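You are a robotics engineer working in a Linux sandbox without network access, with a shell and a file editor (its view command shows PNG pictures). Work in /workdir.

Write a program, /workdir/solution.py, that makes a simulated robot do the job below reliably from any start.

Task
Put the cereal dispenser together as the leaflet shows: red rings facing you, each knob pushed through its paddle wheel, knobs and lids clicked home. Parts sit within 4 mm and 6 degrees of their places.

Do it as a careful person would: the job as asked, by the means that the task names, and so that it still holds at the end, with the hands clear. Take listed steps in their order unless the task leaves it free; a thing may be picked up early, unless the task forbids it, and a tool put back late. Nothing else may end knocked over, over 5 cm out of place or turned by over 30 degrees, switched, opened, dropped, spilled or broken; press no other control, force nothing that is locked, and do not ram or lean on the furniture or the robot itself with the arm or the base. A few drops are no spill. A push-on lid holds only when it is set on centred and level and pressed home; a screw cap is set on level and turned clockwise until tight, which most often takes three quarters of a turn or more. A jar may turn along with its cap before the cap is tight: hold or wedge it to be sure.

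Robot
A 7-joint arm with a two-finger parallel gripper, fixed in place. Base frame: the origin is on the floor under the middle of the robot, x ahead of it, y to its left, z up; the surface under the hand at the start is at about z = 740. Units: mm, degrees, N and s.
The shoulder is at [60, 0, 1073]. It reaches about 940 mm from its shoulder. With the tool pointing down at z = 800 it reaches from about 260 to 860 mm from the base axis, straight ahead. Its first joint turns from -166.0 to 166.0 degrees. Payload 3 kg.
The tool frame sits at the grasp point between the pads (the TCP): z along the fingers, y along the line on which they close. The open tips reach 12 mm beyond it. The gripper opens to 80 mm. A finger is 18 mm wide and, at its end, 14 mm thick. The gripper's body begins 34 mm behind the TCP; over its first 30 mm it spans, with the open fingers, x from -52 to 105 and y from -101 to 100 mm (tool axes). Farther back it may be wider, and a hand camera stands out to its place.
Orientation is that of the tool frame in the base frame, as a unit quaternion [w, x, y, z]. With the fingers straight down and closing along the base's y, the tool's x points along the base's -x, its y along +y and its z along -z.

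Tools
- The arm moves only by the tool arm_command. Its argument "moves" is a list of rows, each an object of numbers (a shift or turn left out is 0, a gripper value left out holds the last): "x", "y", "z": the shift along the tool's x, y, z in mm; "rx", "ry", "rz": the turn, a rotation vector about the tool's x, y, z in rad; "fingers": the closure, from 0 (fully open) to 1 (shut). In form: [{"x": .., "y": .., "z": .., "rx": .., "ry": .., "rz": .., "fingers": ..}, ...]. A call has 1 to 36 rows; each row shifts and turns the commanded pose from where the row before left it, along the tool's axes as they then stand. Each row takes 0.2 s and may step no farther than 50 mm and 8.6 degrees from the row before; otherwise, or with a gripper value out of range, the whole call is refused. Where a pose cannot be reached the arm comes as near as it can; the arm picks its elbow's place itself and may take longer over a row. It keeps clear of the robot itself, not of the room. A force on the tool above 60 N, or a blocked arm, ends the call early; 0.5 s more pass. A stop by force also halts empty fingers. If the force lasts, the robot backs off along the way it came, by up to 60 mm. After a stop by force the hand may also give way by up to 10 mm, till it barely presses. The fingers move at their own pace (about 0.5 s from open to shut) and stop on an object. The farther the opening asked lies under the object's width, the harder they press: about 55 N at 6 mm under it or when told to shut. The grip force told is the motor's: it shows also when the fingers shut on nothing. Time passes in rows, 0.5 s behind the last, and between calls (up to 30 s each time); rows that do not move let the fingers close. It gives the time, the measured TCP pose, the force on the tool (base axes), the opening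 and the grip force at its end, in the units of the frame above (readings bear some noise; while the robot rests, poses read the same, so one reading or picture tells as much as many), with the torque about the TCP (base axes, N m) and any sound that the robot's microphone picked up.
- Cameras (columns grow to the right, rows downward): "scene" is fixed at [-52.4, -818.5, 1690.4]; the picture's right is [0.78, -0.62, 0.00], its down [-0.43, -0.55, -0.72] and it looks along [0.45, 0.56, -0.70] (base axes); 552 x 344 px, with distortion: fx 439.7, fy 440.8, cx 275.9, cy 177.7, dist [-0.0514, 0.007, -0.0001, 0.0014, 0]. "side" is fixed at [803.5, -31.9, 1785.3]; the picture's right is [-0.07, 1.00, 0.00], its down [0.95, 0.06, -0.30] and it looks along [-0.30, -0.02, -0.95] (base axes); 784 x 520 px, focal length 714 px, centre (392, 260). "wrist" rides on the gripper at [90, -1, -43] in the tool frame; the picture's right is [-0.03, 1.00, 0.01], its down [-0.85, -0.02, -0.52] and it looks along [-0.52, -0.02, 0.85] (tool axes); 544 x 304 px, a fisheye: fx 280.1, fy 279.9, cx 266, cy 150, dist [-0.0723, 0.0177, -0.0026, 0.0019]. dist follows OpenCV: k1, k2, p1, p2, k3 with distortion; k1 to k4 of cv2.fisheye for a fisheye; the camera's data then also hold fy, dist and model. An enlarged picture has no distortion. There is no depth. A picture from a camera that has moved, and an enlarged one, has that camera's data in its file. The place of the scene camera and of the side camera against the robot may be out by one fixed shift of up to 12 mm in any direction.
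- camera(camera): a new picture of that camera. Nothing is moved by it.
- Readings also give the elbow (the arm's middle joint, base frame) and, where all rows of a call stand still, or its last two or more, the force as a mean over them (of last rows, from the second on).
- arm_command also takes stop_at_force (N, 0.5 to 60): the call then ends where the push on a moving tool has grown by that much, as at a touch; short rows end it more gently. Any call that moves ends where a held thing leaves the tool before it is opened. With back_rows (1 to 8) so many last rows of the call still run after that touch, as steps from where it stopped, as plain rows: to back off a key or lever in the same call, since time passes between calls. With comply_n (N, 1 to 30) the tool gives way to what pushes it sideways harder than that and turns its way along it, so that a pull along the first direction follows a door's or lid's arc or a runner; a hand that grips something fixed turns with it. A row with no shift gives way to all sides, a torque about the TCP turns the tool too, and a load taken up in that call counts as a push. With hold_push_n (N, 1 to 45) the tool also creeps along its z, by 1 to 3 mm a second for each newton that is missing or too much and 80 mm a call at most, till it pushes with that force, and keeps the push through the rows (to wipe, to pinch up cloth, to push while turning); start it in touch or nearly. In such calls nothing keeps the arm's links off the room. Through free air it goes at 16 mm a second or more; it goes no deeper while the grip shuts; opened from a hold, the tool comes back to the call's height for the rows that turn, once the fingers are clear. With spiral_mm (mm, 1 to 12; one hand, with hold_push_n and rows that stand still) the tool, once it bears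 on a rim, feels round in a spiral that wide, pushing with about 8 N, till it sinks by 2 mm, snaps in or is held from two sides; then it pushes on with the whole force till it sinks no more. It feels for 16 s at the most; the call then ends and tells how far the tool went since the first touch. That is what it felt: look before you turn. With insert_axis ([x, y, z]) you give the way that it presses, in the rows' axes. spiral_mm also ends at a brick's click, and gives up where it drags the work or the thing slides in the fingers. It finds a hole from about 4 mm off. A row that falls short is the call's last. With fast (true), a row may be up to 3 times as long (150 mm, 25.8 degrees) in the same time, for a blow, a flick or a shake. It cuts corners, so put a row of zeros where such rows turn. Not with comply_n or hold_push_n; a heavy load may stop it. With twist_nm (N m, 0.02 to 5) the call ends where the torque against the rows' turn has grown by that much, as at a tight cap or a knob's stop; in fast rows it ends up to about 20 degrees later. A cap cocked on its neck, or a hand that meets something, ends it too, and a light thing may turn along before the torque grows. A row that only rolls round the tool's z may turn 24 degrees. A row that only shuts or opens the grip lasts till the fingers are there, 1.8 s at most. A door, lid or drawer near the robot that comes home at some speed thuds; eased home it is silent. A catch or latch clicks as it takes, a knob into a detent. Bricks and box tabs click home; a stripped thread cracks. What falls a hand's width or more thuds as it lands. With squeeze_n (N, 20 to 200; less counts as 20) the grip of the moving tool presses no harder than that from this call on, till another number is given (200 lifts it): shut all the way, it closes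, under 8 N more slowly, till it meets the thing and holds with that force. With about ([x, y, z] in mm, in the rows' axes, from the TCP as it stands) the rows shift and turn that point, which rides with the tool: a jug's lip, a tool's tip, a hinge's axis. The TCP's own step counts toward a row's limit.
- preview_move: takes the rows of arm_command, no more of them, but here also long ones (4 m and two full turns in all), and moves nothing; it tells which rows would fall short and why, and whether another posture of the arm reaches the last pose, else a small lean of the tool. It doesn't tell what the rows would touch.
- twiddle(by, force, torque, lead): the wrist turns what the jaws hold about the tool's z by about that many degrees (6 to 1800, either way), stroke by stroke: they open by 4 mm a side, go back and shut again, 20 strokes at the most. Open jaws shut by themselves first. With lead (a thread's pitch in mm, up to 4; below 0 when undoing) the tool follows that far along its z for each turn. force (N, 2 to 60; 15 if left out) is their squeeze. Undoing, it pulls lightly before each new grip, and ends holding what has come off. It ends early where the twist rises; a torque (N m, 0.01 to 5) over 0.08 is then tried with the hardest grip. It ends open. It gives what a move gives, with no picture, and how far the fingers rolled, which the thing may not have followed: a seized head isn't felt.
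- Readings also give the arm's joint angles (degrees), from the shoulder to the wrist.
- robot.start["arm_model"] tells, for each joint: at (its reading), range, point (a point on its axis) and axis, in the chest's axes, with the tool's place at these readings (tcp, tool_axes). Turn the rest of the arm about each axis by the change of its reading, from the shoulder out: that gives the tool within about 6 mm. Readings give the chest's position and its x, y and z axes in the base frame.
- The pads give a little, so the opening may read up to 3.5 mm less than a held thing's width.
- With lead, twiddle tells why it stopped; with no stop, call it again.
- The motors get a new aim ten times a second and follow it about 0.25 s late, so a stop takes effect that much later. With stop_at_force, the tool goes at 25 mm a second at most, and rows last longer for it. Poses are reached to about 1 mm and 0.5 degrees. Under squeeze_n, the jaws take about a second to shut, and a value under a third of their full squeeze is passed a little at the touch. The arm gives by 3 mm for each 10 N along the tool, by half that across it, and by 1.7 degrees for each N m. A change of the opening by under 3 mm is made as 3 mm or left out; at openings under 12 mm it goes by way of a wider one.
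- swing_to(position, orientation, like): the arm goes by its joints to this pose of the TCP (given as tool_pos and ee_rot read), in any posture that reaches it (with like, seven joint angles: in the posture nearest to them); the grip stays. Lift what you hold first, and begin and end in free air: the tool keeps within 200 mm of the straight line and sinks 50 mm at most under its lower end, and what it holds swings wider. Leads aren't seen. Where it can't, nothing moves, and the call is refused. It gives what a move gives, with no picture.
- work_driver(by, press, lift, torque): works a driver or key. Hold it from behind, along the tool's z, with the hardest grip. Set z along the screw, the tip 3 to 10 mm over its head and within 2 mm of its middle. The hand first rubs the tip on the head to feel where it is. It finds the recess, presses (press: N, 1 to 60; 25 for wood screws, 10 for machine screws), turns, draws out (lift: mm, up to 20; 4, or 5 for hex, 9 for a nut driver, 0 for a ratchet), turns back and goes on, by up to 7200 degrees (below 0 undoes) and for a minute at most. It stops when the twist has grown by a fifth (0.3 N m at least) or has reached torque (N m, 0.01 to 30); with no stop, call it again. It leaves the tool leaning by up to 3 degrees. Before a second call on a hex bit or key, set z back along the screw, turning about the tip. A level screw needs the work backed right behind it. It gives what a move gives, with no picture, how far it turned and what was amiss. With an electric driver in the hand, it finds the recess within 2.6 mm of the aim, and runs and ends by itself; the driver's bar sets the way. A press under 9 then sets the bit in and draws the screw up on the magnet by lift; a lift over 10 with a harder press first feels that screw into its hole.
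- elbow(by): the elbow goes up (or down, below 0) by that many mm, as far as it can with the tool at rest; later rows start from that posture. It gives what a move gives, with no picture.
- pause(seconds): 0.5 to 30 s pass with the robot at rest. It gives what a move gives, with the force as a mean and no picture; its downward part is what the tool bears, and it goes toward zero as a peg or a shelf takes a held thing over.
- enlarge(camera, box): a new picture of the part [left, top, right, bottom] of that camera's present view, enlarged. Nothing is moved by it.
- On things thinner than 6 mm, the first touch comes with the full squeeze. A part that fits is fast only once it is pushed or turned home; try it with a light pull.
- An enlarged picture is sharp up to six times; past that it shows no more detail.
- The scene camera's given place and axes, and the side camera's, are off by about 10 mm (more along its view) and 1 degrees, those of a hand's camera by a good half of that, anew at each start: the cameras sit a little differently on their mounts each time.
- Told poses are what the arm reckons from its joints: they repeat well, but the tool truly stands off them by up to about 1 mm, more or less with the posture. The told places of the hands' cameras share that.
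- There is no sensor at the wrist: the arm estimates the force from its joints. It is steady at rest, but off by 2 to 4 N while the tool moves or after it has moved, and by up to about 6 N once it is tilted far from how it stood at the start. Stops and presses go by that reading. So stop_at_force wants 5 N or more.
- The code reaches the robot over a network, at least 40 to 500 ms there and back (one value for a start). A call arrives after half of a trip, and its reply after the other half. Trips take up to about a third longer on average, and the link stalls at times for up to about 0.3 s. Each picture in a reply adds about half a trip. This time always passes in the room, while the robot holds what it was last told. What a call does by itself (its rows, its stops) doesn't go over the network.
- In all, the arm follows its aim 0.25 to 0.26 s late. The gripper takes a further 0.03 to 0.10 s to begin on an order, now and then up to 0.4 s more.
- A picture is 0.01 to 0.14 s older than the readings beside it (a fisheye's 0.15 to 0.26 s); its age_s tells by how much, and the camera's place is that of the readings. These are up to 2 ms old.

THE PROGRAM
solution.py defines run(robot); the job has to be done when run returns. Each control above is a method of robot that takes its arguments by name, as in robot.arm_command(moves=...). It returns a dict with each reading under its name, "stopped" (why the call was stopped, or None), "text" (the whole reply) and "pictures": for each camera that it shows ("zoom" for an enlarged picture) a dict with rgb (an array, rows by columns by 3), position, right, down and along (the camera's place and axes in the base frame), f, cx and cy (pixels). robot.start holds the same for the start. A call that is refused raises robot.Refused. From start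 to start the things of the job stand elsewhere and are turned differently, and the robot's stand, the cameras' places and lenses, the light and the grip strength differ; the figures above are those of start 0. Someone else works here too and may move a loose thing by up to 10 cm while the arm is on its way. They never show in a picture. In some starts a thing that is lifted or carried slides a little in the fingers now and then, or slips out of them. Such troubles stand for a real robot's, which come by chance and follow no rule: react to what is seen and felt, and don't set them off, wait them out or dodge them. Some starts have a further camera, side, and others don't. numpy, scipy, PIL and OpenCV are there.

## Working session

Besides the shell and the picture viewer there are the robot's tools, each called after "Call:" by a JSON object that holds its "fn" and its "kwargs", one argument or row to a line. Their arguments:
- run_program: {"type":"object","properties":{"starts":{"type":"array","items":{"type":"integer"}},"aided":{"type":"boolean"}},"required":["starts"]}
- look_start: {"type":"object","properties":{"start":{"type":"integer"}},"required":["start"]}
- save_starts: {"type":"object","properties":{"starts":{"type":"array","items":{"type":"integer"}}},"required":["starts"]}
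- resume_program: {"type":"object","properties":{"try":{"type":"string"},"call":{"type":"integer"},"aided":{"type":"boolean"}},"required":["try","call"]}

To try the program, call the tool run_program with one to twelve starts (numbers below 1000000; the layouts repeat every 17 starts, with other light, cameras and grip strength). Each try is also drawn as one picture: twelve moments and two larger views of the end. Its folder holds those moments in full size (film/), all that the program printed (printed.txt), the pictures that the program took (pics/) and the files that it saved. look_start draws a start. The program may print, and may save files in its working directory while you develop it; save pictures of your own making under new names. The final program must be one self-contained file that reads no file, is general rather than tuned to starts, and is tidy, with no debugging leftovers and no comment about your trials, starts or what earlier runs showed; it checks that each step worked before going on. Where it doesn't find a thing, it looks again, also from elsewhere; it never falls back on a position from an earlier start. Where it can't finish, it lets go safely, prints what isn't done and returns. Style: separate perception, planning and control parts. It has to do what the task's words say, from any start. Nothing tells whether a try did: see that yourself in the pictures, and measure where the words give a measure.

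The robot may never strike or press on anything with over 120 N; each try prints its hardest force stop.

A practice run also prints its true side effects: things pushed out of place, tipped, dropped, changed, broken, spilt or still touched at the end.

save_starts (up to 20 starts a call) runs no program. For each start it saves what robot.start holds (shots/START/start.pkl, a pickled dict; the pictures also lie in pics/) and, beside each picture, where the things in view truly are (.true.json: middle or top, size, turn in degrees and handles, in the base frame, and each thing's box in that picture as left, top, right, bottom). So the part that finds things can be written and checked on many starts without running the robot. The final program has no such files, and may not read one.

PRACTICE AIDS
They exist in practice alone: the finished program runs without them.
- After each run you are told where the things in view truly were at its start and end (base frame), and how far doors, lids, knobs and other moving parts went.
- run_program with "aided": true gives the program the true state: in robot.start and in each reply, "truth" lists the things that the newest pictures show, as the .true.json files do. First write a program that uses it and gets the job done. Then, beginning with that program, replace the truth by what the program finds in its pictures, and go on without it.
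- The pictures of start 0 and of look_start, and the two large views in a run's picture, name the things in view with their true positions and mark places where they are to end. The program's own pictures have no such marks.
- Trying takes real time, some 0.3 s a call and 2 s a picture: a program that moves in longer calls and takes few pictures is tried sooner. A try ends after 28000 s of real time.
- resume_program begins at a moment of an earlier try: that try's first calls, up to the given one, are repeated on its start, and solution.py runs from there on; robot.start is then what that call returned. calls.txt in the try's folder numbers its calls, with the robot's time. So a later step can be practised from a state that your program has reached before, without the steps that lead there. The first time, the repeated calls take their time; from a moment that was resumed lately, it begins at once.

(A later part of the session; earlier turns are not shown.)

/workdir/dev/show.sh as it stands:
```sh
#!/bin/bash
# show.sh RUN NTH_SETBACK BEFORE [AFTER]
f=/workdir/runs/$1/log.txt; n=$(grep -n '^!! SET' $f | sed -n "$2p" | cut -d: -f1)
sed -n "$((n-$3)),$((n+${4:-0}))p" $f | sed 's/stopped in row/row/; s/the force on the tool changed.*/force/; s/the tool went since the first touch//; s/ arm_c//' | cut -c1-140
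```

Call:
{"fn": "run_program", "kwargs": {
  "starts": [195,185,201,202,203,204,205,206,207,208]
}}

```text
start 195: the program ran to its end; ended at 976 s after 576 calls; force stops 0; side effects: none; picture: runs/062_start195/film.png
truly, at the start (base frame, mm): dispenser stand middle [564.0, 233.0, 793.0], turned -81.0 degrees; crumb tray middle [381.0, 252.0, 741.0], turned -86.0 degrees; chute middle [273.0, 449.0, 764.0], turned -77.0 degrees; paddle wheel middle [395.0, 522.0, 764.0], turned 97.0 degrees; clear hopper middle [759.0, 535.0, 804.0], turned -175.0 degrees; chute middle [336.0, 637.0, 764.0], turned -81.0 degrees; paddle wheel middle [405.0, 437.0, 764.0], turned 97.0 degrees; clear hopper middle [526.0, 621.0, 804.0], turned -4.0 degrees; wing knob middle [403.0, 80.0, 740.0], turned -41.0 degrees; square lid middle [670.0, 3.0, 750.0], turned 98.0 degrees; wing knob middle [477.0, 11.0, 740.0], turned -63.0 degrees; square lid middle [532.0, -50.0, 750.0], turned -133.0 degrees
truly, at the end (base frame, mm): dispenser stand middle [568.0, 234.0, 793.0], turned -81.0 degrees; crumb tray middle [557.0, 232.0, 759.0], turned -81.0 degrees; chute middle [581.0, 175.0, 865.0], turned -81.0 degrees; paddle wheel middle [582.0, 176.0, 883.0], turned 99.0 degrees; clear hopper middle [561.0, 292.0, 962.0], turned 100.0 degrees; chute middle [562.0, 293.0, 865.0], turned -80.0 degrees; paddle wheel middle [561.0, 292.0, 883.0], turned 100.0 degrees; clear hopper middle [581.0, 176.0, 962.0], turned -81.0 degrees; wing knob middle [562.0, 172.0, 883.0], turned -81.0 degrees; square lid middle [581.0, 176.0, 1044.0], turned -170.0 degrees; wing knob middle [542.0, 289.0, 883.0], turned -80.0 degrees; square lid middle [561.0, 292.0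, 1044.0], turned -81.0 degrees
Setback: the lid slipped out of the fingers.
The dispenser is put together.

start 185: the program ran to its end; ended at 1290 s after 727 calls; force stops 0; side effects: none; picture: runs/062_start185/film.png
truly, at the start (base frame, mm): dispenser stand middle [521.0, 123.0, 803.0], turned 99.0 degrees; crumb tray middle [364.0, 135.0, 758.0], turned -85.0 degrees; chute middle [352.0, 370.0, 778.0], turned -66.0 degrees; paddle wheel middle [452.0, 414.0, 778.0], turned -101.0 degrees; clear hopper middle [559.0, 398.0, 812.0], turned -69.0 degrees; chute middle [343.0, 496.0, 778.0], turned -54.0 degrees; paddle wheel middle [437.0, 341.0, 778.0], turned 75.0 degrees; clear hopper middle [501.0, 535.0, 812.0], turned 89.0 degrees; wing knob middle [340.0, -6.0, 757.0], turned -71.0 degrees; square lid middle [545.0, -145.0, 765.0], turned -49.0 degrees; wing knob middle [393.0, -105.0, 757.0], turned -108.0 degrees; square lid middle [387.0, -227.0, 765.0], turned -131.0 degrees; wheel rest middle [444.0, 377.0, 756.0], turned -101.0 degrees
truly, at the end (base frame, mm): dispenser stand middle [528.0, 124.0, 803.0], turned -81.0 degrees; crumb tray middle [518.0, 123.0, 773.0], turned -81.0 degrees; chute middle [538.0, 74.0, 866.0], turned -81.0 degrees; paddle wheel middle [522.0, 176.0, 881.0], turned -81.0 degrees; clear hopper middle [521.0, 175.0, 950.0], turned -171.0 degrees; chute middle [521.0, 176.0, 866.0], turned -81.0 degrees; paddle wheel middle [539.0, 74.0, 882.0], turned -81.0 degrees; clear hopper middle [537.0, 74.0, 950.0], turned 99.0 degrees; wing knob middle [521.0, 71.0, 882.0], turned -81.0 degrees; square lid middle [537.0, 74.0, 1022.0], turned 9.0 degrees; wing knob middle [505.0, 173.0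, 882.0], turned -81.0 degrees; square lid middle [521.0, 175.0, 1022.0], turned -81.0 degrees
Setback: the paddle wheel slipped out of the fingers.
Setback: the lid slipped out of the fingers.
Setback: the lid slipped out of the fingers.
The dispenser is put together.

start 201: the program ran to its end; ended at 873 s after 501 calls; force stops 0; side effects: none; picture: runs/062_start201/film.png
truly, at the start (base frame, mm): dispenser stand middle [779.0, 70.0, 792.0], turned 107.0 degrees; crumb tray middle [591.0, 107.0, 746.0], turned -70.0 degrees; chute middle [468.0, 296.0, 766.0], turned -93.0 degrees; paddle wheel middle [576.0, 376.0, 766.0], turned 84.0 degrees; clear hopper middle [765.0, 296.0, 802.0], turned -28.0 degrees; chute middle [446.0, 381.0, 766.0], turned -128.0 degrees; paddle wheel middle [568.0, 300.0, 766.0], turned -97.0 degrees; clear hopper middle [749.0, 452.0, 802.0], turned 29.0 degrees; wing knob middle [569.0, -49.0, 745.0], turned -90.0 degrees; square lid middle [825.0, -150.0, 754.0], turned -71.0 degrees; wing knob middle [588.0, -152.0, 745.0], turned -78.0 degrees; square lid middle [699.0, -138.0, 754.0], turned -68.0 degrees; thumb nut middle [580.0, -373.0, 746.0], turned -39.0 degrees
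truly, at the end (base frame, mm): dispenser stand middle [781.0, 71.0, 792.0], turned -72.0 degrees; crumb tray middle [771.0, 69.0, 761.0], turned -72.0 degrees; chute middle [799.0, 22.0, 857.0], turned -72.0 degrees; paddle wheel middle [800.0, 22.0, 873.0], turned -72.0 degrees; clear hopper middle [800.0, 23.0, 943.0], turned -72.0 degrees; chute middle [766.0, 123.0, 857.0], turned -71.0 degrees; paddle wheel middle [767.0, 123.0, 873.0], turned 109.0 degrees; clear hopper middle [765.0, 123.0, 943.0], turned -71.0 degrees; wing knob middle [750.0, 117.0, 873.0], turned -71.0 degrees; square lid middle [800.0, 23.0, 1016.0], turned -72.0 degrees; wing knob middle [783.0, 16.0, 873.0], turned -72.0 degrees; square lid middle [765.0, 123.0, 1016.0], turned 19.0 degrees
The dispenser is put together.

start 202: the program ran to its end; ended at 837 s after 566 calls; force stops 0; side effects: none; picture: runs/062_start202/film.png
truly, at the start (base frame, mm): dispenser stand middle [521.0, 123.0, 803.0], turned 99.0 degrees; crumb tray middle [364.0, 135.0, 758.0], turned -85.0 degrees; chute middle [352.0, 370.0, 778.0], turned -66.0 degrees; paddle wheel middle [452.0, 414.0, 778.0], turned -101.0 degrees; clear hopper middle [559.0, 398.0, 812.0], turned -69.0 degrees; chute middle [343.0, 496.0, 778.0], turned -54.0 degrees; paddle wheel middle [437.0, 341.0, 778.0], turned 75.0 degrees; clear hopper middle [501.0, 535.0, 812.0], turned 89.0 degrees; wing knob middle [340.0, -6.0, 757.0], turned -71.0 degrees; square lid middle [545.0, -145.0, 765.0], turned -49.0 degrees; wing knob middle [393.0, -105.0, 757.0], turned -108.0 degrees; square lid middle [387.0, -227.0, 765.0], turned -131.0 degrees; wheel rest middle [444.0, 377.0, 756.0], turned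 -101.0 degrees
truly, at the end (base frame, mm): dispenser stand middle [522.0, 123.0, 803.0], turned -81.0 degrees; crumb tray middle [512.0, 122.0, 773.0], turned -81.0 degrees; chute middle [532.0, 72.0, 866.0], turned -81.0 degrees; paddle wheel middle [516.0, 175.0, 882.0], turned -81.0 degrees; clear hopper middle [515.0, 175.0, 950.0], turned -171.0 degrees; chute middle [515.0, 175.0, 866.0], turned -81.0 degrees; paddle wheel middle [533.0, 72.0, 882.0], turned -81.0 degrees; clear hopper middle [532.0, 72.0, 950.0], turned 8.0 degrees; wing knob middle [515.0, 70.0, 882.0], turned -81.0 degrees; square lid middle [515.0, 175.0, 1022.0], turned 9.0 degrees; wing knob middle [499.0, 172.0, 882.0], turned -81.0 degrees; square lid middle [532.0, 72.0, 1022.0], turned -82.0 degrees
The dispenser is put together.

start 203: the program ran to its end; ended at 752 s after 484 calls; force stops 0; side effects: none; picture: runs/062_start203/film.png
truly, at the start (base frame, mm): dispenser stand middle [563.0, -120.0, 802.0], turned -98.0 degrees; crumb tray middle [391.0, -66.0, 750.0], turned -91.0 degrees; chute middle [359.0, 114.0, 773.0], turned -103.0 degrees; paddle wheel middle [520.0, 216.0, 773.0], turned -125.0 degrees; clear hopper middle [655.0, 153.0, 813.0], turned -97.0 degrees; chute middle [380.0, 244.0, 773.0], turned -91.0 degrees; paddle wheel middle [469.0, 147.0, 773.0], turned -124.0 degrees; clear hopper middle [704.0, 285.0, 813.0], turned -23.0 degrees; wing knob middle [368.0, -232.0, 749.0], turned -102.0 degrees; square lid middle [563.0, -384.0, 758.0], turned 170.0 degrees; wing knob middle [406.0, -310.0, 749.0], turned -90.0 degrees; square lid middle [359.0, -406.0, 758.0], turned -94.0 degrees; wheel rest middle [495.0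, 181.0, 747.0], turned -126.0 degrees
truly, at the end (base frame, mm): dispenser stand middle [563.0, -120.0, 802.0], turned -98.0 degrees; crumb tray middle [551.0, -119.0, 767.0], turned -98.0 degrees; chute middle [574.0, -61.0, 875.0], turned -98.0 degrees; paddle wheel middle [575.0, -61.0, 893.0], turned -98.0 degrees; clear hopper middle [557.0, -180.0, 973.0], turned -99.0 degrees; chute middle [557.0, -180.0, 875.0], turned -98.0 degrees; paddle wheel middle [559.0, -180.0, 893.0], turned 82.0 degrees; clear hopper middle [573.0, -61.0, 973.0], turned -98.0 degrees; wing knob middle [555.0, -59.0, 894.0], turned -98.0 degrees; square lid middle [557.0, -180.0, 1056.0], turned 171.0 degrees; wing knob middle [538.0, -177.0, 894.0], turned -98.0 degrees; square lid middle [573.0, -61.0, 1056.0], turned -8.0 degrees
The dispenser is put together.

start 204: the program ran to its end; ended at 730 s after 489 calls; force stops 0; side effects: none; picture: runs/062_start204/film.png
truly, at the start (base frame, mm): dispenser stand middle [599.0, -103.0, 798.0], turned -96.0 degrees; crumb tray middle [417.0, -48.0, 749.0], turned 81.0 degrees; chute middle [417.0, 179.0, 770.0], turned -95.0 degrees; paddle wheel middle [549.0, 245.0, 770.0], turned 87.0 degrees; clear hopper middle [658.0, 156.0, 808.0], turned -23.0 degrees; chute middle [461.0, 256.0, 770.0], turned -74.0 degrees; paddle wheel middle [544.0, 165.0, 770.0], turned 87.0 degrees; clear hopper middle [669.0, 302.0, 808.0], turned 43.0 degrees; wing knob middle [389.0, -242.0, 748.0], turned -118.0 degrees; square lid middle [595.0, -339.0, 757.0], turned -96.0 degrees; wing knob middle [317.0, -316.0, 748.0], turned -92.0 degrees; square lid middle [425.0, -343.0, 757.0], turned -105.0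 degrees; wheel rest middle [547.0, 205.0, 746.0], turned -93.0 degrees
truly, at the end (base frame, mm): dispenser stand middle [604.0, -103.0, 798.0], turned -96.0 degrees; crumb tray middle [593.0, -102.0, 765.0], turned 84.0 degrees; chute middle [601.0, -160.0, 865.0], turned -96.0 degrees; paddle wheel middle [612.0, -48.0, 882.0], turned 84.0 degrees; clear hopper middle [602.0, -159.0, 956.0], turned -6.0 degrees; chute middle [612.0, -48.0, 865.0], turned -96.0 degrees; paddle wheel middle [602.0, -160.0, 882.0], turned 84.0 degrees; clear hopper middle [611.0, -48.0, 956.0], turned -96.0 degrees; wing knob middle [594.0, -46.0, 882.0], turned -96.0 degrees; square lid middle [602.0, -159.0, 1033.0], turned -6.0 degrees; wing knob middle [583.0, -158.0, 882.0], turned -96.0 degrees; square lid middle [611.0, -48.0, 1033.0], turned -6.0 degrees
The dispenser is put together.

start 205: the program ran to its end; ended at 693 s after 481 calls; force stops 0; side effects: none; picture: runs/062_start205/film.png
truly, at the start (base frame, mm): dispenser stand middle [699.0, 112.0, 799.0], turned -76.0 degrees; crumb tray middle [506.0, 79.0, 753.0], turned -94.0 degrees; chute middle [515.0, 244.0, 773.0], turned -113.0 degrees; paddle wheel middle [549.0, 393.0, 773.0], turned 86.0 degrees; clear hopper middle [896.0, 205.0, 808.0], turned -143.0 degrees; chute middle [463.0, 412.0, 773.0], turned -105.0 degrees; paddle wheel middle [545.0, 318.0, 773.0], turned 86.0 degrees; clear hopper middle [682.0, 434.0, 808.0], turned 83.0 degrees; wing knob middle [448.0, -68.0, 752.0], turned -92.0 degrees; square lid middle [689.0, -116.0, 761.0], turned 150.0 degrees; wing knob middle [512.0, -130.0, 752.0], turned -99.0 degrees; square lid middle [577.0, -239.0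, 761.0], turned -171.0 degrees; wheel rest middle [547.0, 355.0, 751.0], turned -94.0 degrees
truly, at the end (base frame, mm): dispenser stand middle [706.0, 113.0, 799.0], turned -76.0 degrees; crumb tray middle [696.0, 110.0, 768.0], turned -76.0 degrees; chute middle [720.0, 63.0, 862.0], turned -76.0 degrees; paddle wheel middle [696.0, 165.0, 877.0], turned 104.0 degrees; clear hopper middle [695.0, 166.0, 947.0], turned -166.0 degrees; chute middle [695.0, 165.0, 862.0], turned -76.0 degrees; paddle wheel middle [721.0, 64.0, 877.0], turned -76.0 degrees; clear hopper middle [720.0, 64.0, 947.0], turned 103.0 degrees; wing knob middle [679.0, 161.0, 878.0], turned -76.0 degrees; square lid middle [695.0, 166.0, 1018.0], turned -167.0 degrees; wing knob middle [704.0, 59.0, 878.0], turned -76.0 degrees; square lid middle [720.0, 64.0, 1018.0], turned -77.0 degrees
The dispenser is put together.

start 206: the program ran to its end; ended at 940 s after 645 calls; force stops 0; side effects: none; picture: runs/062_start206/film.png
truly, at the start (base frame, mm): dispenser stand middle [522.0, 242.0, 798.0], turned -83.0 degrees; crumb tray middle [356.0, 185.0, 746.0], turned -75.0 degrees; chute middle [314.0, 401.0, 768.0], turned -46.0 degrees; paddle wheel middle [410.0, 512.0, 768.0], turned 103.0 degrees; clear hopper middle [528.0, 498.0, 808.0], turned -2.0 degrees; chute middle [272.0, 537.0, 768.0], turned -119.0 degrees; paddle wheel middle [430.0, 429.0, 768.0], turned 103.0 degrees; clear hopper middle [555.0, 626.0, 808.0], turned 8.0 degrees; wing knob middle [412.0, 38.0, 744.0], turned -35.0 degrees; square lid middle [569.0, 31.0, 754.0], turned -91.0 degrees; wing knob middle [409.0, -62.0, 744.0], turned -85.0 degrees; square lid middle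 [524.0, -146.0, 754.0], turned -113.0 degrees; wheel rest middle [420.0, 471.0, 743.0], turned -77.0 degrees
truly, at the end (base frame, mm): dispenser stand middle [522.0, 242.0, 798.0], turned -83.0 degrees; crumb tray middle [511.0, 240.0, 763.0], turned -83.0 degrees; chute middle [533.0, 183.0, 870.0], turned -83.0 degrees; paddle wheel middle [518.0, 302.0, 888.0], turned 97.0 degrees; clear hopper middle [533.0, 184.0, 967.0], turned 7.0 degrees; chute middle [517.0, 302.0, 870.0], turned -83.0 degrees; paddle wheel middle [532.0, 183.0, 888.0], turned 97.0 degrees; clear hopper middle [516.0, 302.0, 967.0], turned -83.0 degrees; wing knob middle [514.0, 181.0, 888.0], turned -83.0 degrees; square lid middle [533.0, 184.0, 1049.0], turned -83.0 degrees; wing knob middle [497.0, 300.0, 888.0], turned -83.0 degrees; square lid middle [516.0, 302.0, 1049.0], turned -83.0 degrees
Setback: the crumb tray is not where it was.
The dispenser is put together.

start 207: the program ran to its end; ended at 892 s after 606 calls; force stops 0; side effects: none; picture: runs/062_start207/film.png
truly, at the start (base frame, mm): dispenser stand middle [745.0, -10.0, 800.0], turned 76.0 degrees; crumb tray middle [574.0, 90.0, 751.0], turned -83.0 degrees; chute middle [508.0, 280.0, 773.0], turned -85.0 degrees; paddle wheel middle [680.0, 363.0, 773.0], turned 103.0 degrees; clear hopper middle [884.0, 381.0, 810.0], turned 92.0 degrees; chute middle [587.0, 455.0, 773.0], turned -113.0 degrees; paddle wheel middle [698.0, 285.0, 773.0], turned 103.0 degrees; clear hopper middle [754.0, 470.0, 810.0], turned 110.0 degrees; wing knob middle [540.0, -87.0, 750.0], turned -105.0 degrees; square lid middle [718.0, -282.0, 759.0], turned 37.0 degrees; wing knob middle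 [554.0, -171.0, 750.0], turned -109.0 degrees; square lid middle [448.0, -233.0, 759.0], turned 172.0 degrees; wheel rest middle [689.0, 324.0, 749.0], turned -77.0 degrees
truly, at the end (base frame, mm): dispenser stand middle [749.0, -12.0, 800.0], turned -104.0 degrees; crumb tray middle [739.0, -10.0, 768.0], turned -104.0 degrees; chute middle [738.0, -67.0, 869.0], turned -104.0 degrees; paddle wheel middle [765.0, 42.0, 885.0], turned 76.0 degrees; clear hopper middle [764.0, 41.0, 960.0], turned -14.0 degrees; chute middle [765.0, 42.0, 869.0], turned -104.0 degrees; paddle wheel middle [739.0, -68.0, 885.0], turned 76.0 degrees; clear hopper middle [738.0, -68.0, 960.0], turned -14.0 degrees; wing knob middle [747.0, 47.0, 886.0], turned -104.0 degrees; square lid middle [764.0, 41.0, 1037.0], turned 76.0 degrees; wing knob middle [720.0, -63.0, 886.0], turned -104.0 degrees; square lid middle [738.0, -68.0, 1037.0], turned -104.0 degrees
Setback: the crumb tray is not where it was.
The dispenser is put together.

start 208: the program ran to its end; ended at 1059 s after 696 calls; force stops 0; side effects: none; picture: runs/062_start208/film.png
truly, at the start (base frame, mm): dispenser stand middle [694.0, 72.0, 804.0], turned -75.0 degrees; crumb tray middle [513.0, 31.0, 757.0], turned -62.0 degrees; chute middle [426.0, 266.0, 778.0], turned -79.0 degrees; paddle wheel middle [567.0, 344.0, 778.0], turned 82.0 degrees; clear hopper middle [834.0, 345.0, 814.0], turned 40.0 degrees; chute middle [560.0, 453.0, 778.0], turned -36.0 degrees; paddle wheel middle [561.0, 267.0, 778.0], turned 82.0 degrees; clear hopper middle [697.0, 453.0, 814.0], turned -154.0 degrees; wing knob middle [489.0, -129.0, 756.0], turned -72.0 degrees; square lid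 middle [759.0, -235.0, 765.0], turned -62.0 degrees; wing knob middle [545.0, -262.0, 756.0], turned -95.0 degrees; square lid middle [602.0, -171.0, 765.0], turned -105.0 degrees; thumb nut middle [532.0, -409.0, 757.0], turned -89.0 degrees; thumb nut middle [598.0, -368.0, 757.0], turned -106.0 degrees; axle keeper middle [593.0, -464.0, 766.0], turned -131.0 degrees
truly, at the end (base frame, mm): dispenser stand middle [695.0, 73.0, 804.0], turned -75.0 degrees; crumb tray middle [685.0, 71.0, 773.0], turned -75.0 degrees; chute middle [712.0, 20.0, 871.0], turned -75.0 degrees; paddle wheel middle [685.0, 127.0, 887.0], turned 105.0 degrees; clear hopper middle [683.0, 126.0, 959.0], turned 15.0 degrees; chute middle [684.0, 126.0, 871.0], turned -75.0 degrees; paddle wheel middle [713.0, 20.0, 887.0], turned -75.0 degrees; clear hopper middle [712.0, 20.0, 959.0], turned -165.0 degrees; wing knob middle [667.0, 122.0, 887.0], turned -75.0 degrees; square lid middle [712.0, 20.0, 1034.0], turned 15.0 degrees; wing knob middle [695.0, 15.0, 887.0], turned 105.0 degrees; square lid middle [683.0, 126.0, 1034.0], turned -76.0 degrees
Setback: the paddle wheel slipped out of the fingers.
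Setback: the wing knob slipped out of the fingers.
The dispenser is put together.
```

```bash
cd /workdir && cp -r src old/src_062; grep -c "REFUSED" runs/062*/log.txt | tr '\n' ' '; grep -h "q3=-\?[4-9][0-9]" runs/062*/log.txt | cut -c1-110 | head
```

```text
runs/062_start185/log.txt:0 runs/062_start195/log.txt:0 runs/062_start201/log.txt:0 runs/062_start202/log.txt:0 runs/062_start203/log.txt:0 runs/062_start204/log.txt:0 runs/062_start205/log.txt:0 runs/062_start206/log.txt:0 runs/062_start207/log.txt:0 runs/062_start208/log.txt:1   167 t307 install/fit_tray arm_c  [384.4, 103.1, 810.8] F [-0.5, -0.7, 0.6] w 79.9 q3=-48 
  168 t309 fit_tray/creep arm_c stop8 [384.0, 102.7, 785.5] F [-1.1, 0.0, -0.7] w 79.9 q3=-42 
  170 t315 install/fit_tray arm_c  [425.0, 108.9, 805.3] F [-1.1, -2.0, -0.6] w 79.9 q3=-42 
  171 t316 install/back_off arm_c  [411.3, 107.2, 843.0] F [-1.5, -1.1, -2.5] w 79.9 q3=-62 
  350 t578 travel/swing swing  [429.5, 88.6, 892.1] F [-0.3, 0.4, 2.6] w 79.7 q3=-45 
  169 t253 install/fit_tray arm_c  [380.8, 102.4, 810.9] F [0.4, -1.8, -0.8] w 80.0 q3=-55 
  170 t254 fit_tray/creep arm_c stop8 [380.5, 101.9, 785.6] F [0.1, -0.3, -0.4] w 80.0 q3=-42 
  172 t260 install/fit_tray arm_c  [419.3, 107.4, 805.3] F [0.6, -3.3, -1.4] w 80.0 q3=-41 
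  173 t261 install/back_off arm_c  [405.8, 105.4, 843.1] F [0.5, -1.4, -2.7] w 80.0 q3=-60 
  187 t292 travel/swing swing  [359.6, 114.1, 879.3] F [-0.3, -0.5, -0.9] w 79.5 q3=-45 
```

Call:
{"fn": "run_program", "kwargs": {
  "starts": [209,210,211,212,213,214,215,216,217,218,219,220]
}}

```text
start 209: the program ran to its end; ended at 889 s after 498 calls; force stops 0; side effects: none; picture: runs/063_start209/film.png
truly, at the start (base frame, mm): dispenser stand middle [624.0, 184.0, 798.0], turned -90.0 degrees; crumb tray middle [369.0, 113.0, 747.0], turned -76.0 degrees; chute middle [304.0, 290.0, 769.0], turned -50.0 degrees; paddle wheel middle [408.0, 449.0, 769.0], turned 81.0 degrees; clear hopper middle [525.0, 412.0, 809.0], turned -94.0 degrees; chute middle [274.0, 451.0, 769.0], turned -58.0 degrees; paddle wheel middle [395.0, 366.0, 769.0], turned 81.0 degrees; clear hopper middle [648.0, 411.0, 809.0], turned 4.0 degrees; wing knob middle [374.0, -68.0, 746.0], turned -106.0 degrees; square lid middle [662.0, -55.0, 756.0], turned -162.0 degrees; wing knob middle [468.0, -211.0, 746.0], turned -79.0 degrees; square lid middle [623.0, -204.0, 756.0], turned -174.0 degrees; thumb nut middle [381.0, -323.0, 747.0], turned -85.0 degrees; thumb nut middle [483.0, -302.0, 747.0], turned -95.0 degrees
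truly, at the end (base frame, mm): dispenser stand middle [626.0, 184.0, 798.0], turned -90.0 degrees; crumb tray middle [615.0, 183.0, 764.0], turned -90.0 degrees; chute middle [629.0, 124.0, 869.0], turned -91.0 degrees; paddle wheel middle [631.0, 242.0, 886.0], turned 89.0 degrees; clear hopper middle [629.0, 125.0, 964.0], turned -90.0 degrees; chute middle [630.0, 242.0, 869.0], turned -91.0 degrees; paddle wheel middle [628.0, 124.0, 887.0], turned 89.0 degrees; clear hopper middle [630.0, 241.0, 964.0], turned -91.0 degrees; wing knob middle [611.0, 243.0, 887.0], turned -91.0 degrees; square lid middle [629.0, 125.0, 1045.0], turned -90.0 degrees; wing knob middle [610.0, 124.0, 887.0], turned -91.0 degrees; square lid middle [630.0, 241.0, 1045.0], turned -91.0 degrees
The dispenser is put together.

start 210: the program ran to its end; ended at 1070 s after 677 calls; force stops 0; side effects: none; picture: runs/063_start210/film.png
truly, at the start (base frame, mm): dispenser stand middle [701.0, -6.0, 788.0], turned -99.0 degrees; crumb tray middle [521.0, 13.0, 743.0], turned -72.0 degrees; chute middle [498.0, 171.0, 763.0], turned -74.0 degrees; paddle wheel middle [600.0, 409.0, 763.0], turned 102.0 degrees; clear hopper middle [865.0, 278.0, 798.0], turned -139.0 degrees; chute middle [484.0, 317.0, 763.0], turned -91.0 degrees; paddle wheel middle [609.0, 334.0, 763.0], turned 99.0 degrees; clear hopper middle [698.0, 352.0, 798.0], turned 102.0 degrees; wing knob middle [467.0, -126.0, 742.0], turned -79.0 degrees; square lid middle [702.0, -242.0, 750.0], turned 126.0 degrees; wing knob middle [459.0, -241.0, 742.0], turned -67.0 degrees; square lid middle [592.0, -193.0, 750.0], turned 167.0 degrees; wheel rest middle [608.0, 372.0, 741.0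], turned -78.0 degrees
truly, at the end (base frame, mm): dispenser stand middle [703.0, -6.0, 788.0], turned -100.0 degrees; crumb tray middle [621.0, 13.0, 756.0], turned -80.0 degrees; chute middle [697.0, -58.0, 852.0], turned -100.0 degrees; paddle wheel middle [716.0, 45.0, 867.0], turned 80.0 degrees; clear hopper middle [716.0, 44.0, 936.0], turned 170.0 degrees; chute middle [715.0, 45.0, 852.0], turned -100.0 degrees; paddle wheel middle [698.0, -58.0, 867.0], turned 80.0 degrees; clear hopper middle [698.0, -58.0, 936.0], turned 80.0 degrees; wing knob middle [699.0, 48.0, 868.0], turned -100.0 degrees; square lid middle [698.0, -58.0, 1008.0], turned 170.0 degrees; wing knob middle [680.0, -55.0, 868.0], turned -100.0 degrees; square lid middle [716.0, 44.0, 1008.0], turned 169.0 degrees
Setback: the crumb tray slipped out of the fingers.
Setback: the wing knob slipped out of the fingers.
The dispenser is put together.

start 211: the program ran to its end; ended at 765 s after 474 calls; force stops 0; side effects: none; picture: runs/063_start211/film.png
truly, at the start (base frame, mm): dispenser stand middle [736.0, 99.0, 804.0], turned -107.0 degrees; crumb tray middle [542.0, 179.0, 753.0], turned -98.0 degrees; chute middle [546.0, 341.0, 775.0], turned -88.0 degrees; paddle wheel middle [727.0, 381.0, 775.0], turned 58.0 degrees; clear hopper middle [894.0, 298.0, 815.0], turned 8.0 degrees; chute middle [585.0, 488.0, 775.0], turned -96.0 degrees; paddle wheel middle [681.0, 310.0, 775.0], turned 58.0 degrees; clear hopper middle [798.0, 493.0, 815.0], turned 159.0 degrees; wing knob middle [517.0, -5.0, 752.0], turned -117.0 degrees; square lid middle [757.0, -226.0, 761.0], turned 165.0 degrees; wing knob middle [501.0, -131.0, 752.0], turned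 -97.0 degrees; square lid middle [634.0, -158.0, 761.0], turned -89.0 degrees; thumb nut middle [552.0, -343.0, 751.0], turned -80.0 degrees; thumb nut middle [599.0, -372.0, 751.0], turned -111.0 degrees; axle keeper middle [555.0, -418.0, 761.0], turned -146.0 degrees
truly, at the end (base frame, mm): dispenser stand middle [736.0, 99.0, 804.0], turned -107.0 degrees; crumb tray middle [725.0, 102.0, 770.0], turned -107.0 degrees; chute middle [721.0, 41.0, 876.0], turned -107.0 degrees; paddle wheel middle [722.0, 41.0, 894.0], turned 73.0 degrees; clear hopper middle [721.0, 42.0, 972.0], turned -18.0 degrees; chute middle [757.0, 155.0, 876.0], turned -107.0 degrees; paddle wheel middle [758.0, 155.0, 894.0], turned 73.0 degrees; clear hopper middle [757.0, 155.0, 972.0], turned 73.0 degrees; wing knob middle [738.0, 161.0, 894.0], turned -107.0 degrees; square lid middle [721.0, 42.0, 1054.0], turned 163.0 degrees; wing knob middle [702.0, 47.0, 894.0], turned -107.0 degrees; square lid middle [757.0, 155.0, 1054.0], turned -107.0 degrees
The dispenser is put together.

start 212: the program ran to its end; ended at 882 s after 577 calls; force stops 0; side effects: none; picture: runs/063_start212/film.png
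truly, at the start (base frame, mm): dispenser stand middle [564.0, 233.0, 793.0], turned -81.0 degrees; crumb tray middle [380.0, 252.0, 741.0], turned -86.0 degrees; chute middle [273.0, 449.0, 764.0], turned -77.0 degrees; paddle wheel middle [395.0, 522.0, 764.0], turned 97.0 degrees; clear hopper middle [758.0, 535.0, 804.0], turned -175.0 degrees; chute middle [336.0, 637.0, 764.0], turned -81.0 degrees; paddle wheel middle [405.0, 437.0, 764.0], turned 97.0 degrees; clear hopper middle [526.0, 621.0, 804.0], turned -4.0 degrees; wing knob middle [403.0, 80.0, 740.0], turned -41.0 degrees; square lid middle [670.0, 3.0, 750.0], turned 98.0 degrees; wing knob middle [477.0, 11.0, 740.0], turned -63.0 degrees; square lid middle [532.0, -50.0, 750.0], turned -133.0 degrees; wheel rest middle [400.0, 480.0, 739.0], turned -83.0 degrees
truly, at the end (base frame, mm): dispenser stand middle [564.0, 233.0, 793.0], turned -81.0 degrees; crumb tray middle [553.0, 231.0, 759.0], turned -81.0 degrees; chute middle [577.0, 175.0, 865.0], turned -80.0 degrees; paddle wheel middle [559.0, 292.0, 883.0], turned 100.0 degrees; clear hopper middle [557.0, 291.0, 962.0], turned 99.0 degrees; chute middle [558.0, 292.0, 865.0], turned -80.0 degrees; paddle wheel middle [578.0, 175.0, 883.0], turned 100.0 degrees; clear hopper middle [577.0, 175.0, 962.0], turned -80.0 degrees; wing knob middle [558.0, 172.0, 883.0], turned -80.0 degrees; square lid middle [577.0, 175.0, 1044.0], turned -170.0 degrees; wing knob middle [539.0, 289.0, 883.0], turned -80.0 degrees; square lid middle [557.0, 291.0, 1044.0], turned -81.0 degrees
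Setback: the paddle wheel slipped out of the fingers.
The dispenser is put together.

start 213: the program ran to its end; ended at 679 s after 473 calls; force stops 0; side effects: none; picture: runs/063_start213/film.png
truly, at the start (base frame, mm): dispenser stand middle [550.0, 95.0, 803.0], turned -78.0 degrees; crumb tray middle [375.0, 49.0, 758.0], turned -78.0 degrees; chute middle [339.0, 261.0, 777.0], turned -64.0 degrees; paddle wheel middle [433.0, 368.0, 778.0], turned 101.0 degrees; clear hopper middle [624.0, 310.0, 813.0], turned 162.0 degrees; chute middle [323.0, 428.0, 777.0], turned -83.0 degrees; paddle wheel middle [448.0, 295.0, 778.0], turned 101.0 degrees; clear hopper middle [552.0, 430.0, 813.0], turned 84.0 degrees; wing knob middle [414.0, -93.0, 757.0], turned -87.0 degrees; square lid middle [551.0, -104.0, 765.0], turned -21.0 degrees; wing knob middle [373.0, -164.0, 757.0], turned -82.0 degrees; square lid middle [442.0, -252.0, 765.0], turned 54.0 degrees; wheel rest middle [440.0, 331.0, 756.0], turned -79.0 degrees
truly, at the end (base frame, mm): dispenser stand middle [550.0, 95.0, 803.0], turned -78.0 degrees; crumb tray middle [540.0, 93.0, 773.0], turned 102.0 degrees; chute middle [564.0, 43.0, 866.0], turned -78.0 degrees; paddle wheel middle [543.0, 146.0, 882.0], turned 102.0 degrees; clear hopper middle [564.0, 43.0, 951.0], turned 102.0 degrees; chute middle [542.0, 146.0, 866.0], turned -78.0 degrees; paddle wheel middle [565.0, 44.0, 882.0], turned -78.0 degrees; clear hopper middle [541.0, 146.0, 951.0], turned 12.0 degrees; wing knob middle [525.0, 143.0, 882.0], turned -78.0 degrees; square lid middle [564.0, 43.0, 1023.0], turned 12.0 degrees; wing knob middle [547.0, 40.0, 882.0], turned -78.0 degrees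; square lid middle [541.0, 146.0, 1023.0], turned 102.0 degrees
The dispenser is put together.

start 214: the program ran to its end; ended at 1124 s after 666 calls; force stops 0; side effects: none; picture: runs/063_start214/film.png
truly, at the start (base frame, mm): dispenser stand middle [672.0, 229.0, 803.0], turned -121.0 degrees; crumb tray middle [440.0, 263.0, 753.0], turned -64.0 degrees; chute middle [497.0, 478.0, 774.0], turned -92.0 degrees; paddle wheel middle [565.0, 563.0, 774.0], turned 136.0 degrees; clear hopper middle [436.0, 633.0, 813.0], turned -60.0 degrees; chute middle [364.0, 477.0, 774.0], turned -76.0 degrees; paddle wheel middle [624.0, 505.0, 774.0], turned -44.0 degrees; clear hopper middle [737.0, 494.0, 813.0], turned 84.0 degrees; wing knob middle [479.0, 70.0, 752.0], turned -94.0 degrees; square lid middle [746.0, -14.0, 761.0], turned -18.0 degrees; wing knob middle [582.0, -26.0, 752.0], turned -100.0 degrees; square lid middle [509.0, -116.0, 761.0], turned 160.0 degrees; thumb nut middle [555.0, -227.0, 752.0], turned -96.0 degrees; axle keeper middle [521.0, -335.0, 760.0], turned -32.0 degrees; thumb nut middle [624.0, -244.0, 752.0], turned -66.0 degrees
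truly, at the end (base frame, mm): dispenser stand middle [672.0, 229.0, 803.0], turned -121.0 degrees; crumb tray middle [663.0, 235.0, 769.0], turned -121.0 degrees; chute middle [704.0, 278.0, 872.0], turned -121.0 degrees; paddle wheel middle [646.0, 178.0, 890.0], turned 59.0 degrees; clear hopper middle [644.0, 178.0, 966.0], turned -121.0 degrees; chute middle [645.0, 178.0, 872.0], turned -121.0 degrees; paddle wheel middle [705.0, 277.0, 890.0], turned -121.0 degrees; clear hopper middle [703.0, 277.0, 966.0], turned -31.0 degrees; wing knob middle [688.0, 287.0, 890.0], turned -121.0 degrees; square lid middle [644.0, 178.0, 1045.0], turned 59.0 degrees; wing knob middle [629.0, 188.0, 890.0], turned -121.0 degrees; square lid middle [703.0, 277.0, 1045.0], turned -121.0 degrees
Setback: the lid does not click home.
Setback: the lid does not click home.
Setback: the lid is not where it was.
The dispenser is put together.

start 215: the program ran to its end; ended at 1168 s after 626 calls; force stops 0; side effects: none; picture: runs/063_start215/film.png
truly, at the start (base frame, mm): dispenser stand middle [654.0, -87.0, 791.0], turned -86.0 degrees; crumb tray middle [463.0, -18.0, 742.0], turned -104.0 degrees; chute middle [443.0, 167.0, 763.0], turned -98.0 degrees; paddle wheel middle [601.0, 260.0, 763.0], turned 66.0 degrees; clear hopper middle [777.0, 115.0, 801.0], turned 108.0 degrees; chute middle [504.0, 295.0, 763.0], turned -111.0 degrees; paddle wheel middle [568.0, 187.0, 763.0], turned 66.0 degrees; clear hopper middle [713.0, 281.0, 801.0], turned -100.0 degrees; wing knob middle [410.0, -167.0, 741.0], turned -64.0 degrees; square lid middle [626.0, -339.0, 750.0], turned 95.0 degrees; wing knob middle [494.0, -295.0, 741.0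], turned -96.0 degrees; square lid middle [468.0, -388.0, 750.0], turned 155.0 degrees
truly, at the end (base frame, mm): dispenser stand middle [655.0, -87.0, 791.0], turned -86.0 degrees; crumb tray middle [645.0, -89.0, 758.0], turned -86.0 degrees; chute middle [662.0, -142.0, 859.0], turned -86.0 degrees; paddle wheel middle [655.0, -30.0, 876.0], turned 94.0 degrees; clear hopper middle [661.0, -142.0, 950.0], turned 94.0 degrees; chute middle [654.0, -30.0, 859.0], turned -86.0 degrees; paddle wheel middle [663.0, -142.0, 876.0], turned -86.0 degrees; clear hopper middle [653.0, -31.0, 950.0], turned -176.0 degrees; wing knob middle [635.0, -31.0, 876.0], turned -86.0 degrees; square lid middle [661.0, -142.0, 1028.0], turned 94.0 degrees; wing knob middle [644.0, -144.0, 876.0], turned -86.0 degrees; square lid middle [653.0, -31.0, 1028.0], turned -86.0 degrees
Setback: the chute is not where it was.
The dispenser is put together.

start 216: the program ran to its end; ended at 813 s after 472 calls; force stops 0; side effects: none; picture: runs/063_start216/film.png
truly, at the start (base frame, mm): dispenser stand middle [665.0, 16.0, 806.0], turned -83.0 degrees; crumb tray middle [488.0, 37.0, 759.0], turned -77.0 degrees; chute middle [409.0, 233.0, 779.0], turned -78.0 degrees; paddle wheel middle [515.0, 359.0, 779.0], turned -87.0 degrees; clear hopper middle [780.0, 222.0, 815.0], turned 30.0 degrees; chute middle [387.0, 397.0, 779.0], turned -97.0 degrees; paddle wheel middle [515.0, 282.0, 779.0], turned 89.0 degrees; clear hopper middle [695.0, 367.0, 815.0], turned 156.0 degrees; wing knob middle [446.0, -146.0, 758.0], turned -89.0 degrees; square lid middle [614.0, -189.0, 766.0], turned 47.0 degrees; wing knob middle [428.0, -233.0, 758.0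], turned -102.0 degrees; square lid middle [422.0, -346.0, 766.0], turned 171.0 degrees; wheel rest middle [515.0, 321.0, 756.0], turned -91.0 degrees
truly, at the end (base frame, mm): dispenser stand middle [666.0, 16.0, 806.0], turned -83.0 degrees; crumb tray middle [656.0, 16.0, 774.0], turned -83.0 degrees; chute middle [675.0, -38.0, 871.0], turned -83.0 degrees; paddle wheel middle [676.0, -38.0, 887.0], turned 97.0 degrees; clear hopper middle [675.0, -39.0, 959.0], turned 7.0 degrees; chute middle [662.0, 71.0, 871.0], turned -83.0 degrees; paddle wheel middle [663.0, 71.0, 887.0], turned -83.0 degrees; clear hopper middle [663.0, 70.0, 959.0], turned 97.0 degrees; wing knob middle [645.0, 68.0, 888.0], turned -83.0 degrees; square lid middle [663.0, 70.0, 1034.0], turned 96.0 degrees; wing knob middle [658.0, -40.0, 888.0], turned -83.0 degrees; square lid middle [675.0, -39.0, 1034.0], turned -83.0 degrees
The dispenser is put together.

start 217: the program ran to its end; ended at 2473 s after 1382 calls; force stops 0; side effects: none; picture: runs/063_start217/film.png
truly, at the start (base frame, mm): dispenser stand middle [594.0, 79.0, 796.0], turned -95.0 degrees; crumb tray middle [415.0, 160.0, 746.0], turned -106.0 degrees; chute middle [381.0, 323.0, 768.0], turned -76.0 degrees; paddle wheel middle [546.0, 411.0, 768.0], turned 59.0 degrees; clear hopper middle [695.0, 354.0, 806.0], turned -107.0 degrees; chute middle [429.0, 454.0, 768.0], turned -70.0 degrees; paddle wheel middle [505.0, 342.0, 768.0], turned 59.0 degrees; clear hopper middle [695.0, 492.0, 806.0], turned -22.0 degrees; wing knob middle [428.0, -49.0, 745.0], turned -55.0 degrees; square lid middle [616.0, -175.0, 755.0], turned -155.0 degrees; wing knob middle [405.0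, -146.0, 745.0], turned -82.0 degrees; square lid middle [420.0, -243.0, 755.0], turned 22.0 degrees; wheel rest middle [526.0, 376.0, 744.0], turned -121.0 degrees
truly, at the end (base frame, mm): 
Setback: the paddle wheel slipped out of the fingers.
Setback: the hopper slipped out of the fingers.
Setback: not found: hopper.
Setback: the hopper cannot be reached.
Setback: the hopper cannot be reached.
Setback: not found: hopper.
Not done: hopper (left), lid (left), lid (right).

start 218: the program ran to its end; ended at 1621 s after 854 calls; force stops 0; side effects: none; picture: runs/063_start218/film.png
truly, at the start (base frame, mm): dispenser stand middle [779.0, 70.0, 792.0], turned 107.0 degrees; crumb tray middle [591.0, 107.0, 746.0], turned -70.0 degrees; chute middle [468.0, 296.0, 766.0], turned -93.0 degrees; paddle wheel middle [576.0, 376.0, 766.0], turned 84.0 degrees; clear hopper middle [765.0, 296.0, 802.0], turned -28.0 degrees; chute middle [446.0, 381.0, 766.0], turned -128.0 degrees; paddle wheel middle [568.0, 300.0, 766.0], turned -97.0 degrees; clear hopper middle [749.0, 452.0, 802.0], turned 29.0 degrees; wing knob middle [569.0, -49.0, 745.0], turned -90.0 degrees; square lid middle [825.0, -149.0, 754.0], turned -71.0 degrees; wing knob middle [588.0, -152.0, 745.0], turned -78.0 degrees; square lid middle [699.0, -137.0, 754.0], turned -68.0 degrees; thumb nut middle [580.0, -373.0, 746.0], turned -39.0 degrees; thumb nut middle [644.0, -372.0, 746.0], turned -95.0 degrees; axle keeper middle [602.0, -447.0, 753.0], turned -58.0 degrees
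truly, at the end (base frame, mm): dispenser stand middle [779.0, 70.0, 792.0], turned -73.0 degrees; crumb tray middle [769.0, 67.0, 761.0], turned -73.0 degrees; chute middle [797.0, 21.0, 857.0], turned -73.0 degrees; paddle wheel middle [798.0, 21.0, 873.0], turned -73.0 degrees; clear hopper middle [797.0, 20.0, 943.0], turned -73.0 degrees; chute middle [765.0, 123.0, 857.0], turned -73.0 degrees; paddle wheel middle [765.0, 123.0, 873.0], turned 107.0 degrees; clear hopper middle [725.0, 551.0, 778.0], turned 29.0 degrees; wing knob middle [748.0, 117.0, 873.0], turned -73.0 degrees; square lid middle [825.0, -149.0, 754.0], turned -71.0 degrees; wing knob middle [780.0, 16.0, 873.0], turned -73.0 degrees; square lid middle [699.0, -137.0, 754.0], turned -68.0 degrees
Setback: the arm was stopped on its way.
Setback: the hopper is not where it was.
Setback: the hopper slipped out of the fingers.
Setback: the hopper cannot be reached.
Setback: the hopper cannot be reached.
Setback: the hopper cannot be reached.
Setback: the hopper cannot be reached.
Setback: the hopper cannot be reached.
Not done: hopper (left), lid (left), lid (right).

start 219: the program ran to its end; ended at 992 s after 564 calls; force stops 0; side effects: none; picture: runs/063_start219/film.png
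truly, at the start (base frame, mm): dispenser stand middle [521.0, 123.0, 803.0], turned 99.0 degrees; crumb tray middle [364.0, 135.0, 758.0], turned -85.0 degrees; chute middle [352.0, 370.0, 778.0], turned -66.0 degrees; paddle wheel middle [452.0, 414.0, 778.0], turned -101.0 degrees; clear hopper middle [559.0, 398.0, 812.0], turned -69.0 degrees; chute middle [343.0, 496.0, 778.0], turned -54.0 degrees; paddle wheel middle [437.0, 341.0, 778.0], turned 75.0 degrees; clear hopper middle [501.0, 535.0, 812.0], turned 89.0 degrees; wing knob middle [340.0, -6.0, 757.0], turned -71.0 degrees; square lid middle [545.0, -144.0, 765.0], turned -49.0 degrees; wing knob middle [393.0, -105.0, 757.0], turned -108.0 degrees; square lid middle [387.0, -227.0, 765.0], turned -130.0 degrees; thumb nut middle [438.0, -318.0, 758.0], turned -45.0 degrees; thumb nut middle [390.0, -356.0, 758.0], turned -55.0 degrees; long roller middle [527.0, -362.0, 775.0], turned 125.0 degrees; axle keeper middle [335.0, -416.0, 766.0], turned -39.0 degrees
truly, at the end (base frame, mm): dispenser stand middle [521.0, 124.0, 803.0], turned -81.0 degrees; crumb tray middle [512.0, 122.0, 773.0], turned -81.0 degrees; chute middle [532.0, 72.0, 866.0], turned -83.0 degrees; paddle wheel middle [516.0, 175.0, 882.0], turned -81.0 degrees; clear hopper middle [515.0, 175.0, 950.0], turned -170.0 degrees; chute middle [515.0, 175.0, 866.0], turned -81.0 degrees; paddle wheel middle [532.0, 73.0, 881.0], turned -83.0 degrees; clear hopper middle [532.0, 72.0, 950.0], turned 7.0 degrees; wing knob middle [515.0, 70.0, 882.0], turned -83.0 degrees; square lid middle [515.0, 175.0, 1022.0], turned 10.0 degrees; wing knob middle [498.0, 172.0, 882.0], turned -81.0 degrees; square lid middle [532.0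, 72.0, 1022.0], turned -82.0 degrees
The dispenser is put together.

start 220: the program ran to its end; ended at 2067 s after 1071 calls; force stops 0; side effects: none; picture: runs/063_start220/film.png
truly, at the start (base frame, mm): dispenser stand middle [562.0, -120.0, 802.0], turned -98.0 degrees; crumb tray middle [391.0, -66.0, 750.0], turned -91.0 degrees; chute middle [360.0, 114.0, 773.0], turned -103.0 degrees; paddle wheel middle [520.0, 216.0, 773.0], turned -125.0 degrees; clear hopper middle [655.0, 152.0, 813.0], turned -97.0 degrees; chute middle [381.0, 244.0, 773.0], turned -91.0 degrees; paddle wheel middle [469.0, 146.0, 773.0], turned -125.0 degrees; clear hopper middle [704.0, 284.0, 813.0], turned -23.0 degrees; wing knob middle [368.0, -232.0, 749.0], turned -102.0 degrees; square lid middle [563.0, -384.0, 758.0], turned 169.0 degrees; wing knob middle [406.0, -310.0, 749.0], turned -90.0 degrees; square lid middle [359.0, -407.0, 758.0], turned -94.0 degrees; wheel rest middle [495.0, 181.0, 747.0], turned -126.0 degrees
truly, at the end (base frame, mm): dispenser stand middle [563.0, -120.0, 802.0], turned -98.0 degrees; crumb tray middle [551.0, -119.0, 767.0], turned -98.0 degrees; chute middle [574.0, -61.0, 875.0], turned -100.0 degrees; paddle wheel middle [573.0, -61.0, 893.0], turned -100.0 degrees; clear hopper middle [852.0, -10.0, 787.0], turned -158.0 degrees; chute middle [557.0, -181.0, 875.0], turned -99.0 degrees; paddle wheel middle [558.0, -181.0, 893.0], turned 81.0 degrees; clear hopper middle [435.0, -127.0, 800.0], turned -168.0 degrees; wing knob middle [554.0, -57.0, 894.0], turned -100.0 degrees; square lid middle [563.0, -384.0, 758.0], turned 169.0 degrees; wing knob middle [537.0, -177.0, 894.0], turned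 -99.0 degrees; square lid middle [359.0, -407.0, 758.0], turned -94.0 degrees
Setback: the wing knob is not where it was.
Setback: the hopper slipped out of the fingers.
Setback: the hopper cannot be reached.
Setback: not found: hopper.
Setback: not found: hopper.
Not done: hopper (right), hopper (left), lid (left), lid (right).
```

```bash
cd /workdir && dev/show.sh 063_start210 1 6 0; grep -n "crumb tray\|^==\|^!!\|stopped" runs/063_start210/log.txt | sed -n 6,40p | cut -c1-130
```

```text
  129 t209 pick/creep stop8 [514.7, -86.8, 791.1] F [0.8, -0.5, -2.4] w 23.1  
    o23 crumb tray sup 0.43 [-0.2 -0.1  0.4  0.   0.   0. ] at [520.5  11.8 735.1] 18.1
  132 t214 fetch/pick stop8 [514.9, -86.9, 751.8] F [2.5, 0.3, -2.3] w 23.1  
  133 t215 fetch/pick  [514.9, -87.0, 751.9] F [2.5, 0.5, -1.6] w 2.8  
  134 t217 pick/back_off  [514.6, -86.6, 796.3] F [0.2, 2.2, -6.4] w 4.9  
  135 t219 travel/swing swing  [522.7, -71.6, 902.1] F [0.3, 0.1, -2.2] w 0.0  stopped: the held thing left the tool; the commanded pose is 
!! SETBACK swing/check_hold the crumb tray slipped out of the fingers
83:  135 t219 travel/swing swing  [522.7, -71.6, 902.1] F [0.3, 0.1, -2.2] w 0.0  stopped: the held thing left the tool; the comma
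84:!! SETBACK swing/check_hold the crumb tray slipped out of the fingers
135:    o42 crumb tray sup 0.45 [ 0. -0.  0.  0.  0. -0.] at [515.8  12.2 735.7] 1.9
136:   id crumb tray True lie 0 lean 0 floor 0
139:    o44 crumb tray sup 0.49 [ 0. -0.  0.  0.  0. -0.] at [515.4  12.4 735.7] 2.4
140:   id crumb tray True lie 0 lean 0 floor 0
149:== crumb tray 0
152:    o49 crumb tray sup 0.36 [ 0.6 -0.3 -0.7  0.   0.  -0.5] at [515.9  12.1 735. ] 1.9
155:    o50 crumb tray sup 0.40 [-0.4 -0.2  0.1  0.   0.  -0.2] at [515.5  12.  735. ] 1.7
171:  250 t402 install/fit_tray arm_c stop7 [578.4, 13.3, 770.2] F [0.7, -0.2, -0.5] w 80.1  stopped in row 6: the force on the to
176:    o52 crumb tray sup 0.29 [-0.7  2.1 -1.5  0.4  1.7 -1. ] at [691.2  -2.4 749.4] -9.8
177:== chute -1
205:== chute 1
232:== paddle wheel -1
270:== paddle wheel 1
302:== wing knob 1
331:== wing knob -1
343:  439 t678 travel/swing swing  [518.6, -214.7, 877.4] F [-0.6, 1.4, -4.6] w 0.0  heard: thud | stopped: the held thing left th
344:!! SETBACK swing/check_hold the wing knob slipped out of the fingers
393:== wing knob -1
420:== hopper -1
448:== hopper 1
475:== lid 1
507:== lid -1
529:  666 t1052 fit_lid/press_home arm_c stop24 [700.6, -58.3, 1021.3] F [-0.5, 0.7, 1.1] w 20.6  stopped in row 7: the force on t
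531:  668 t1057 fit_lid/press_home arm_c stop18 [700.6, -59.3, 1020.2] F [-0.7, 1.2, 2.6] w 20.6  heard: snap | stopped in row 6: 
```

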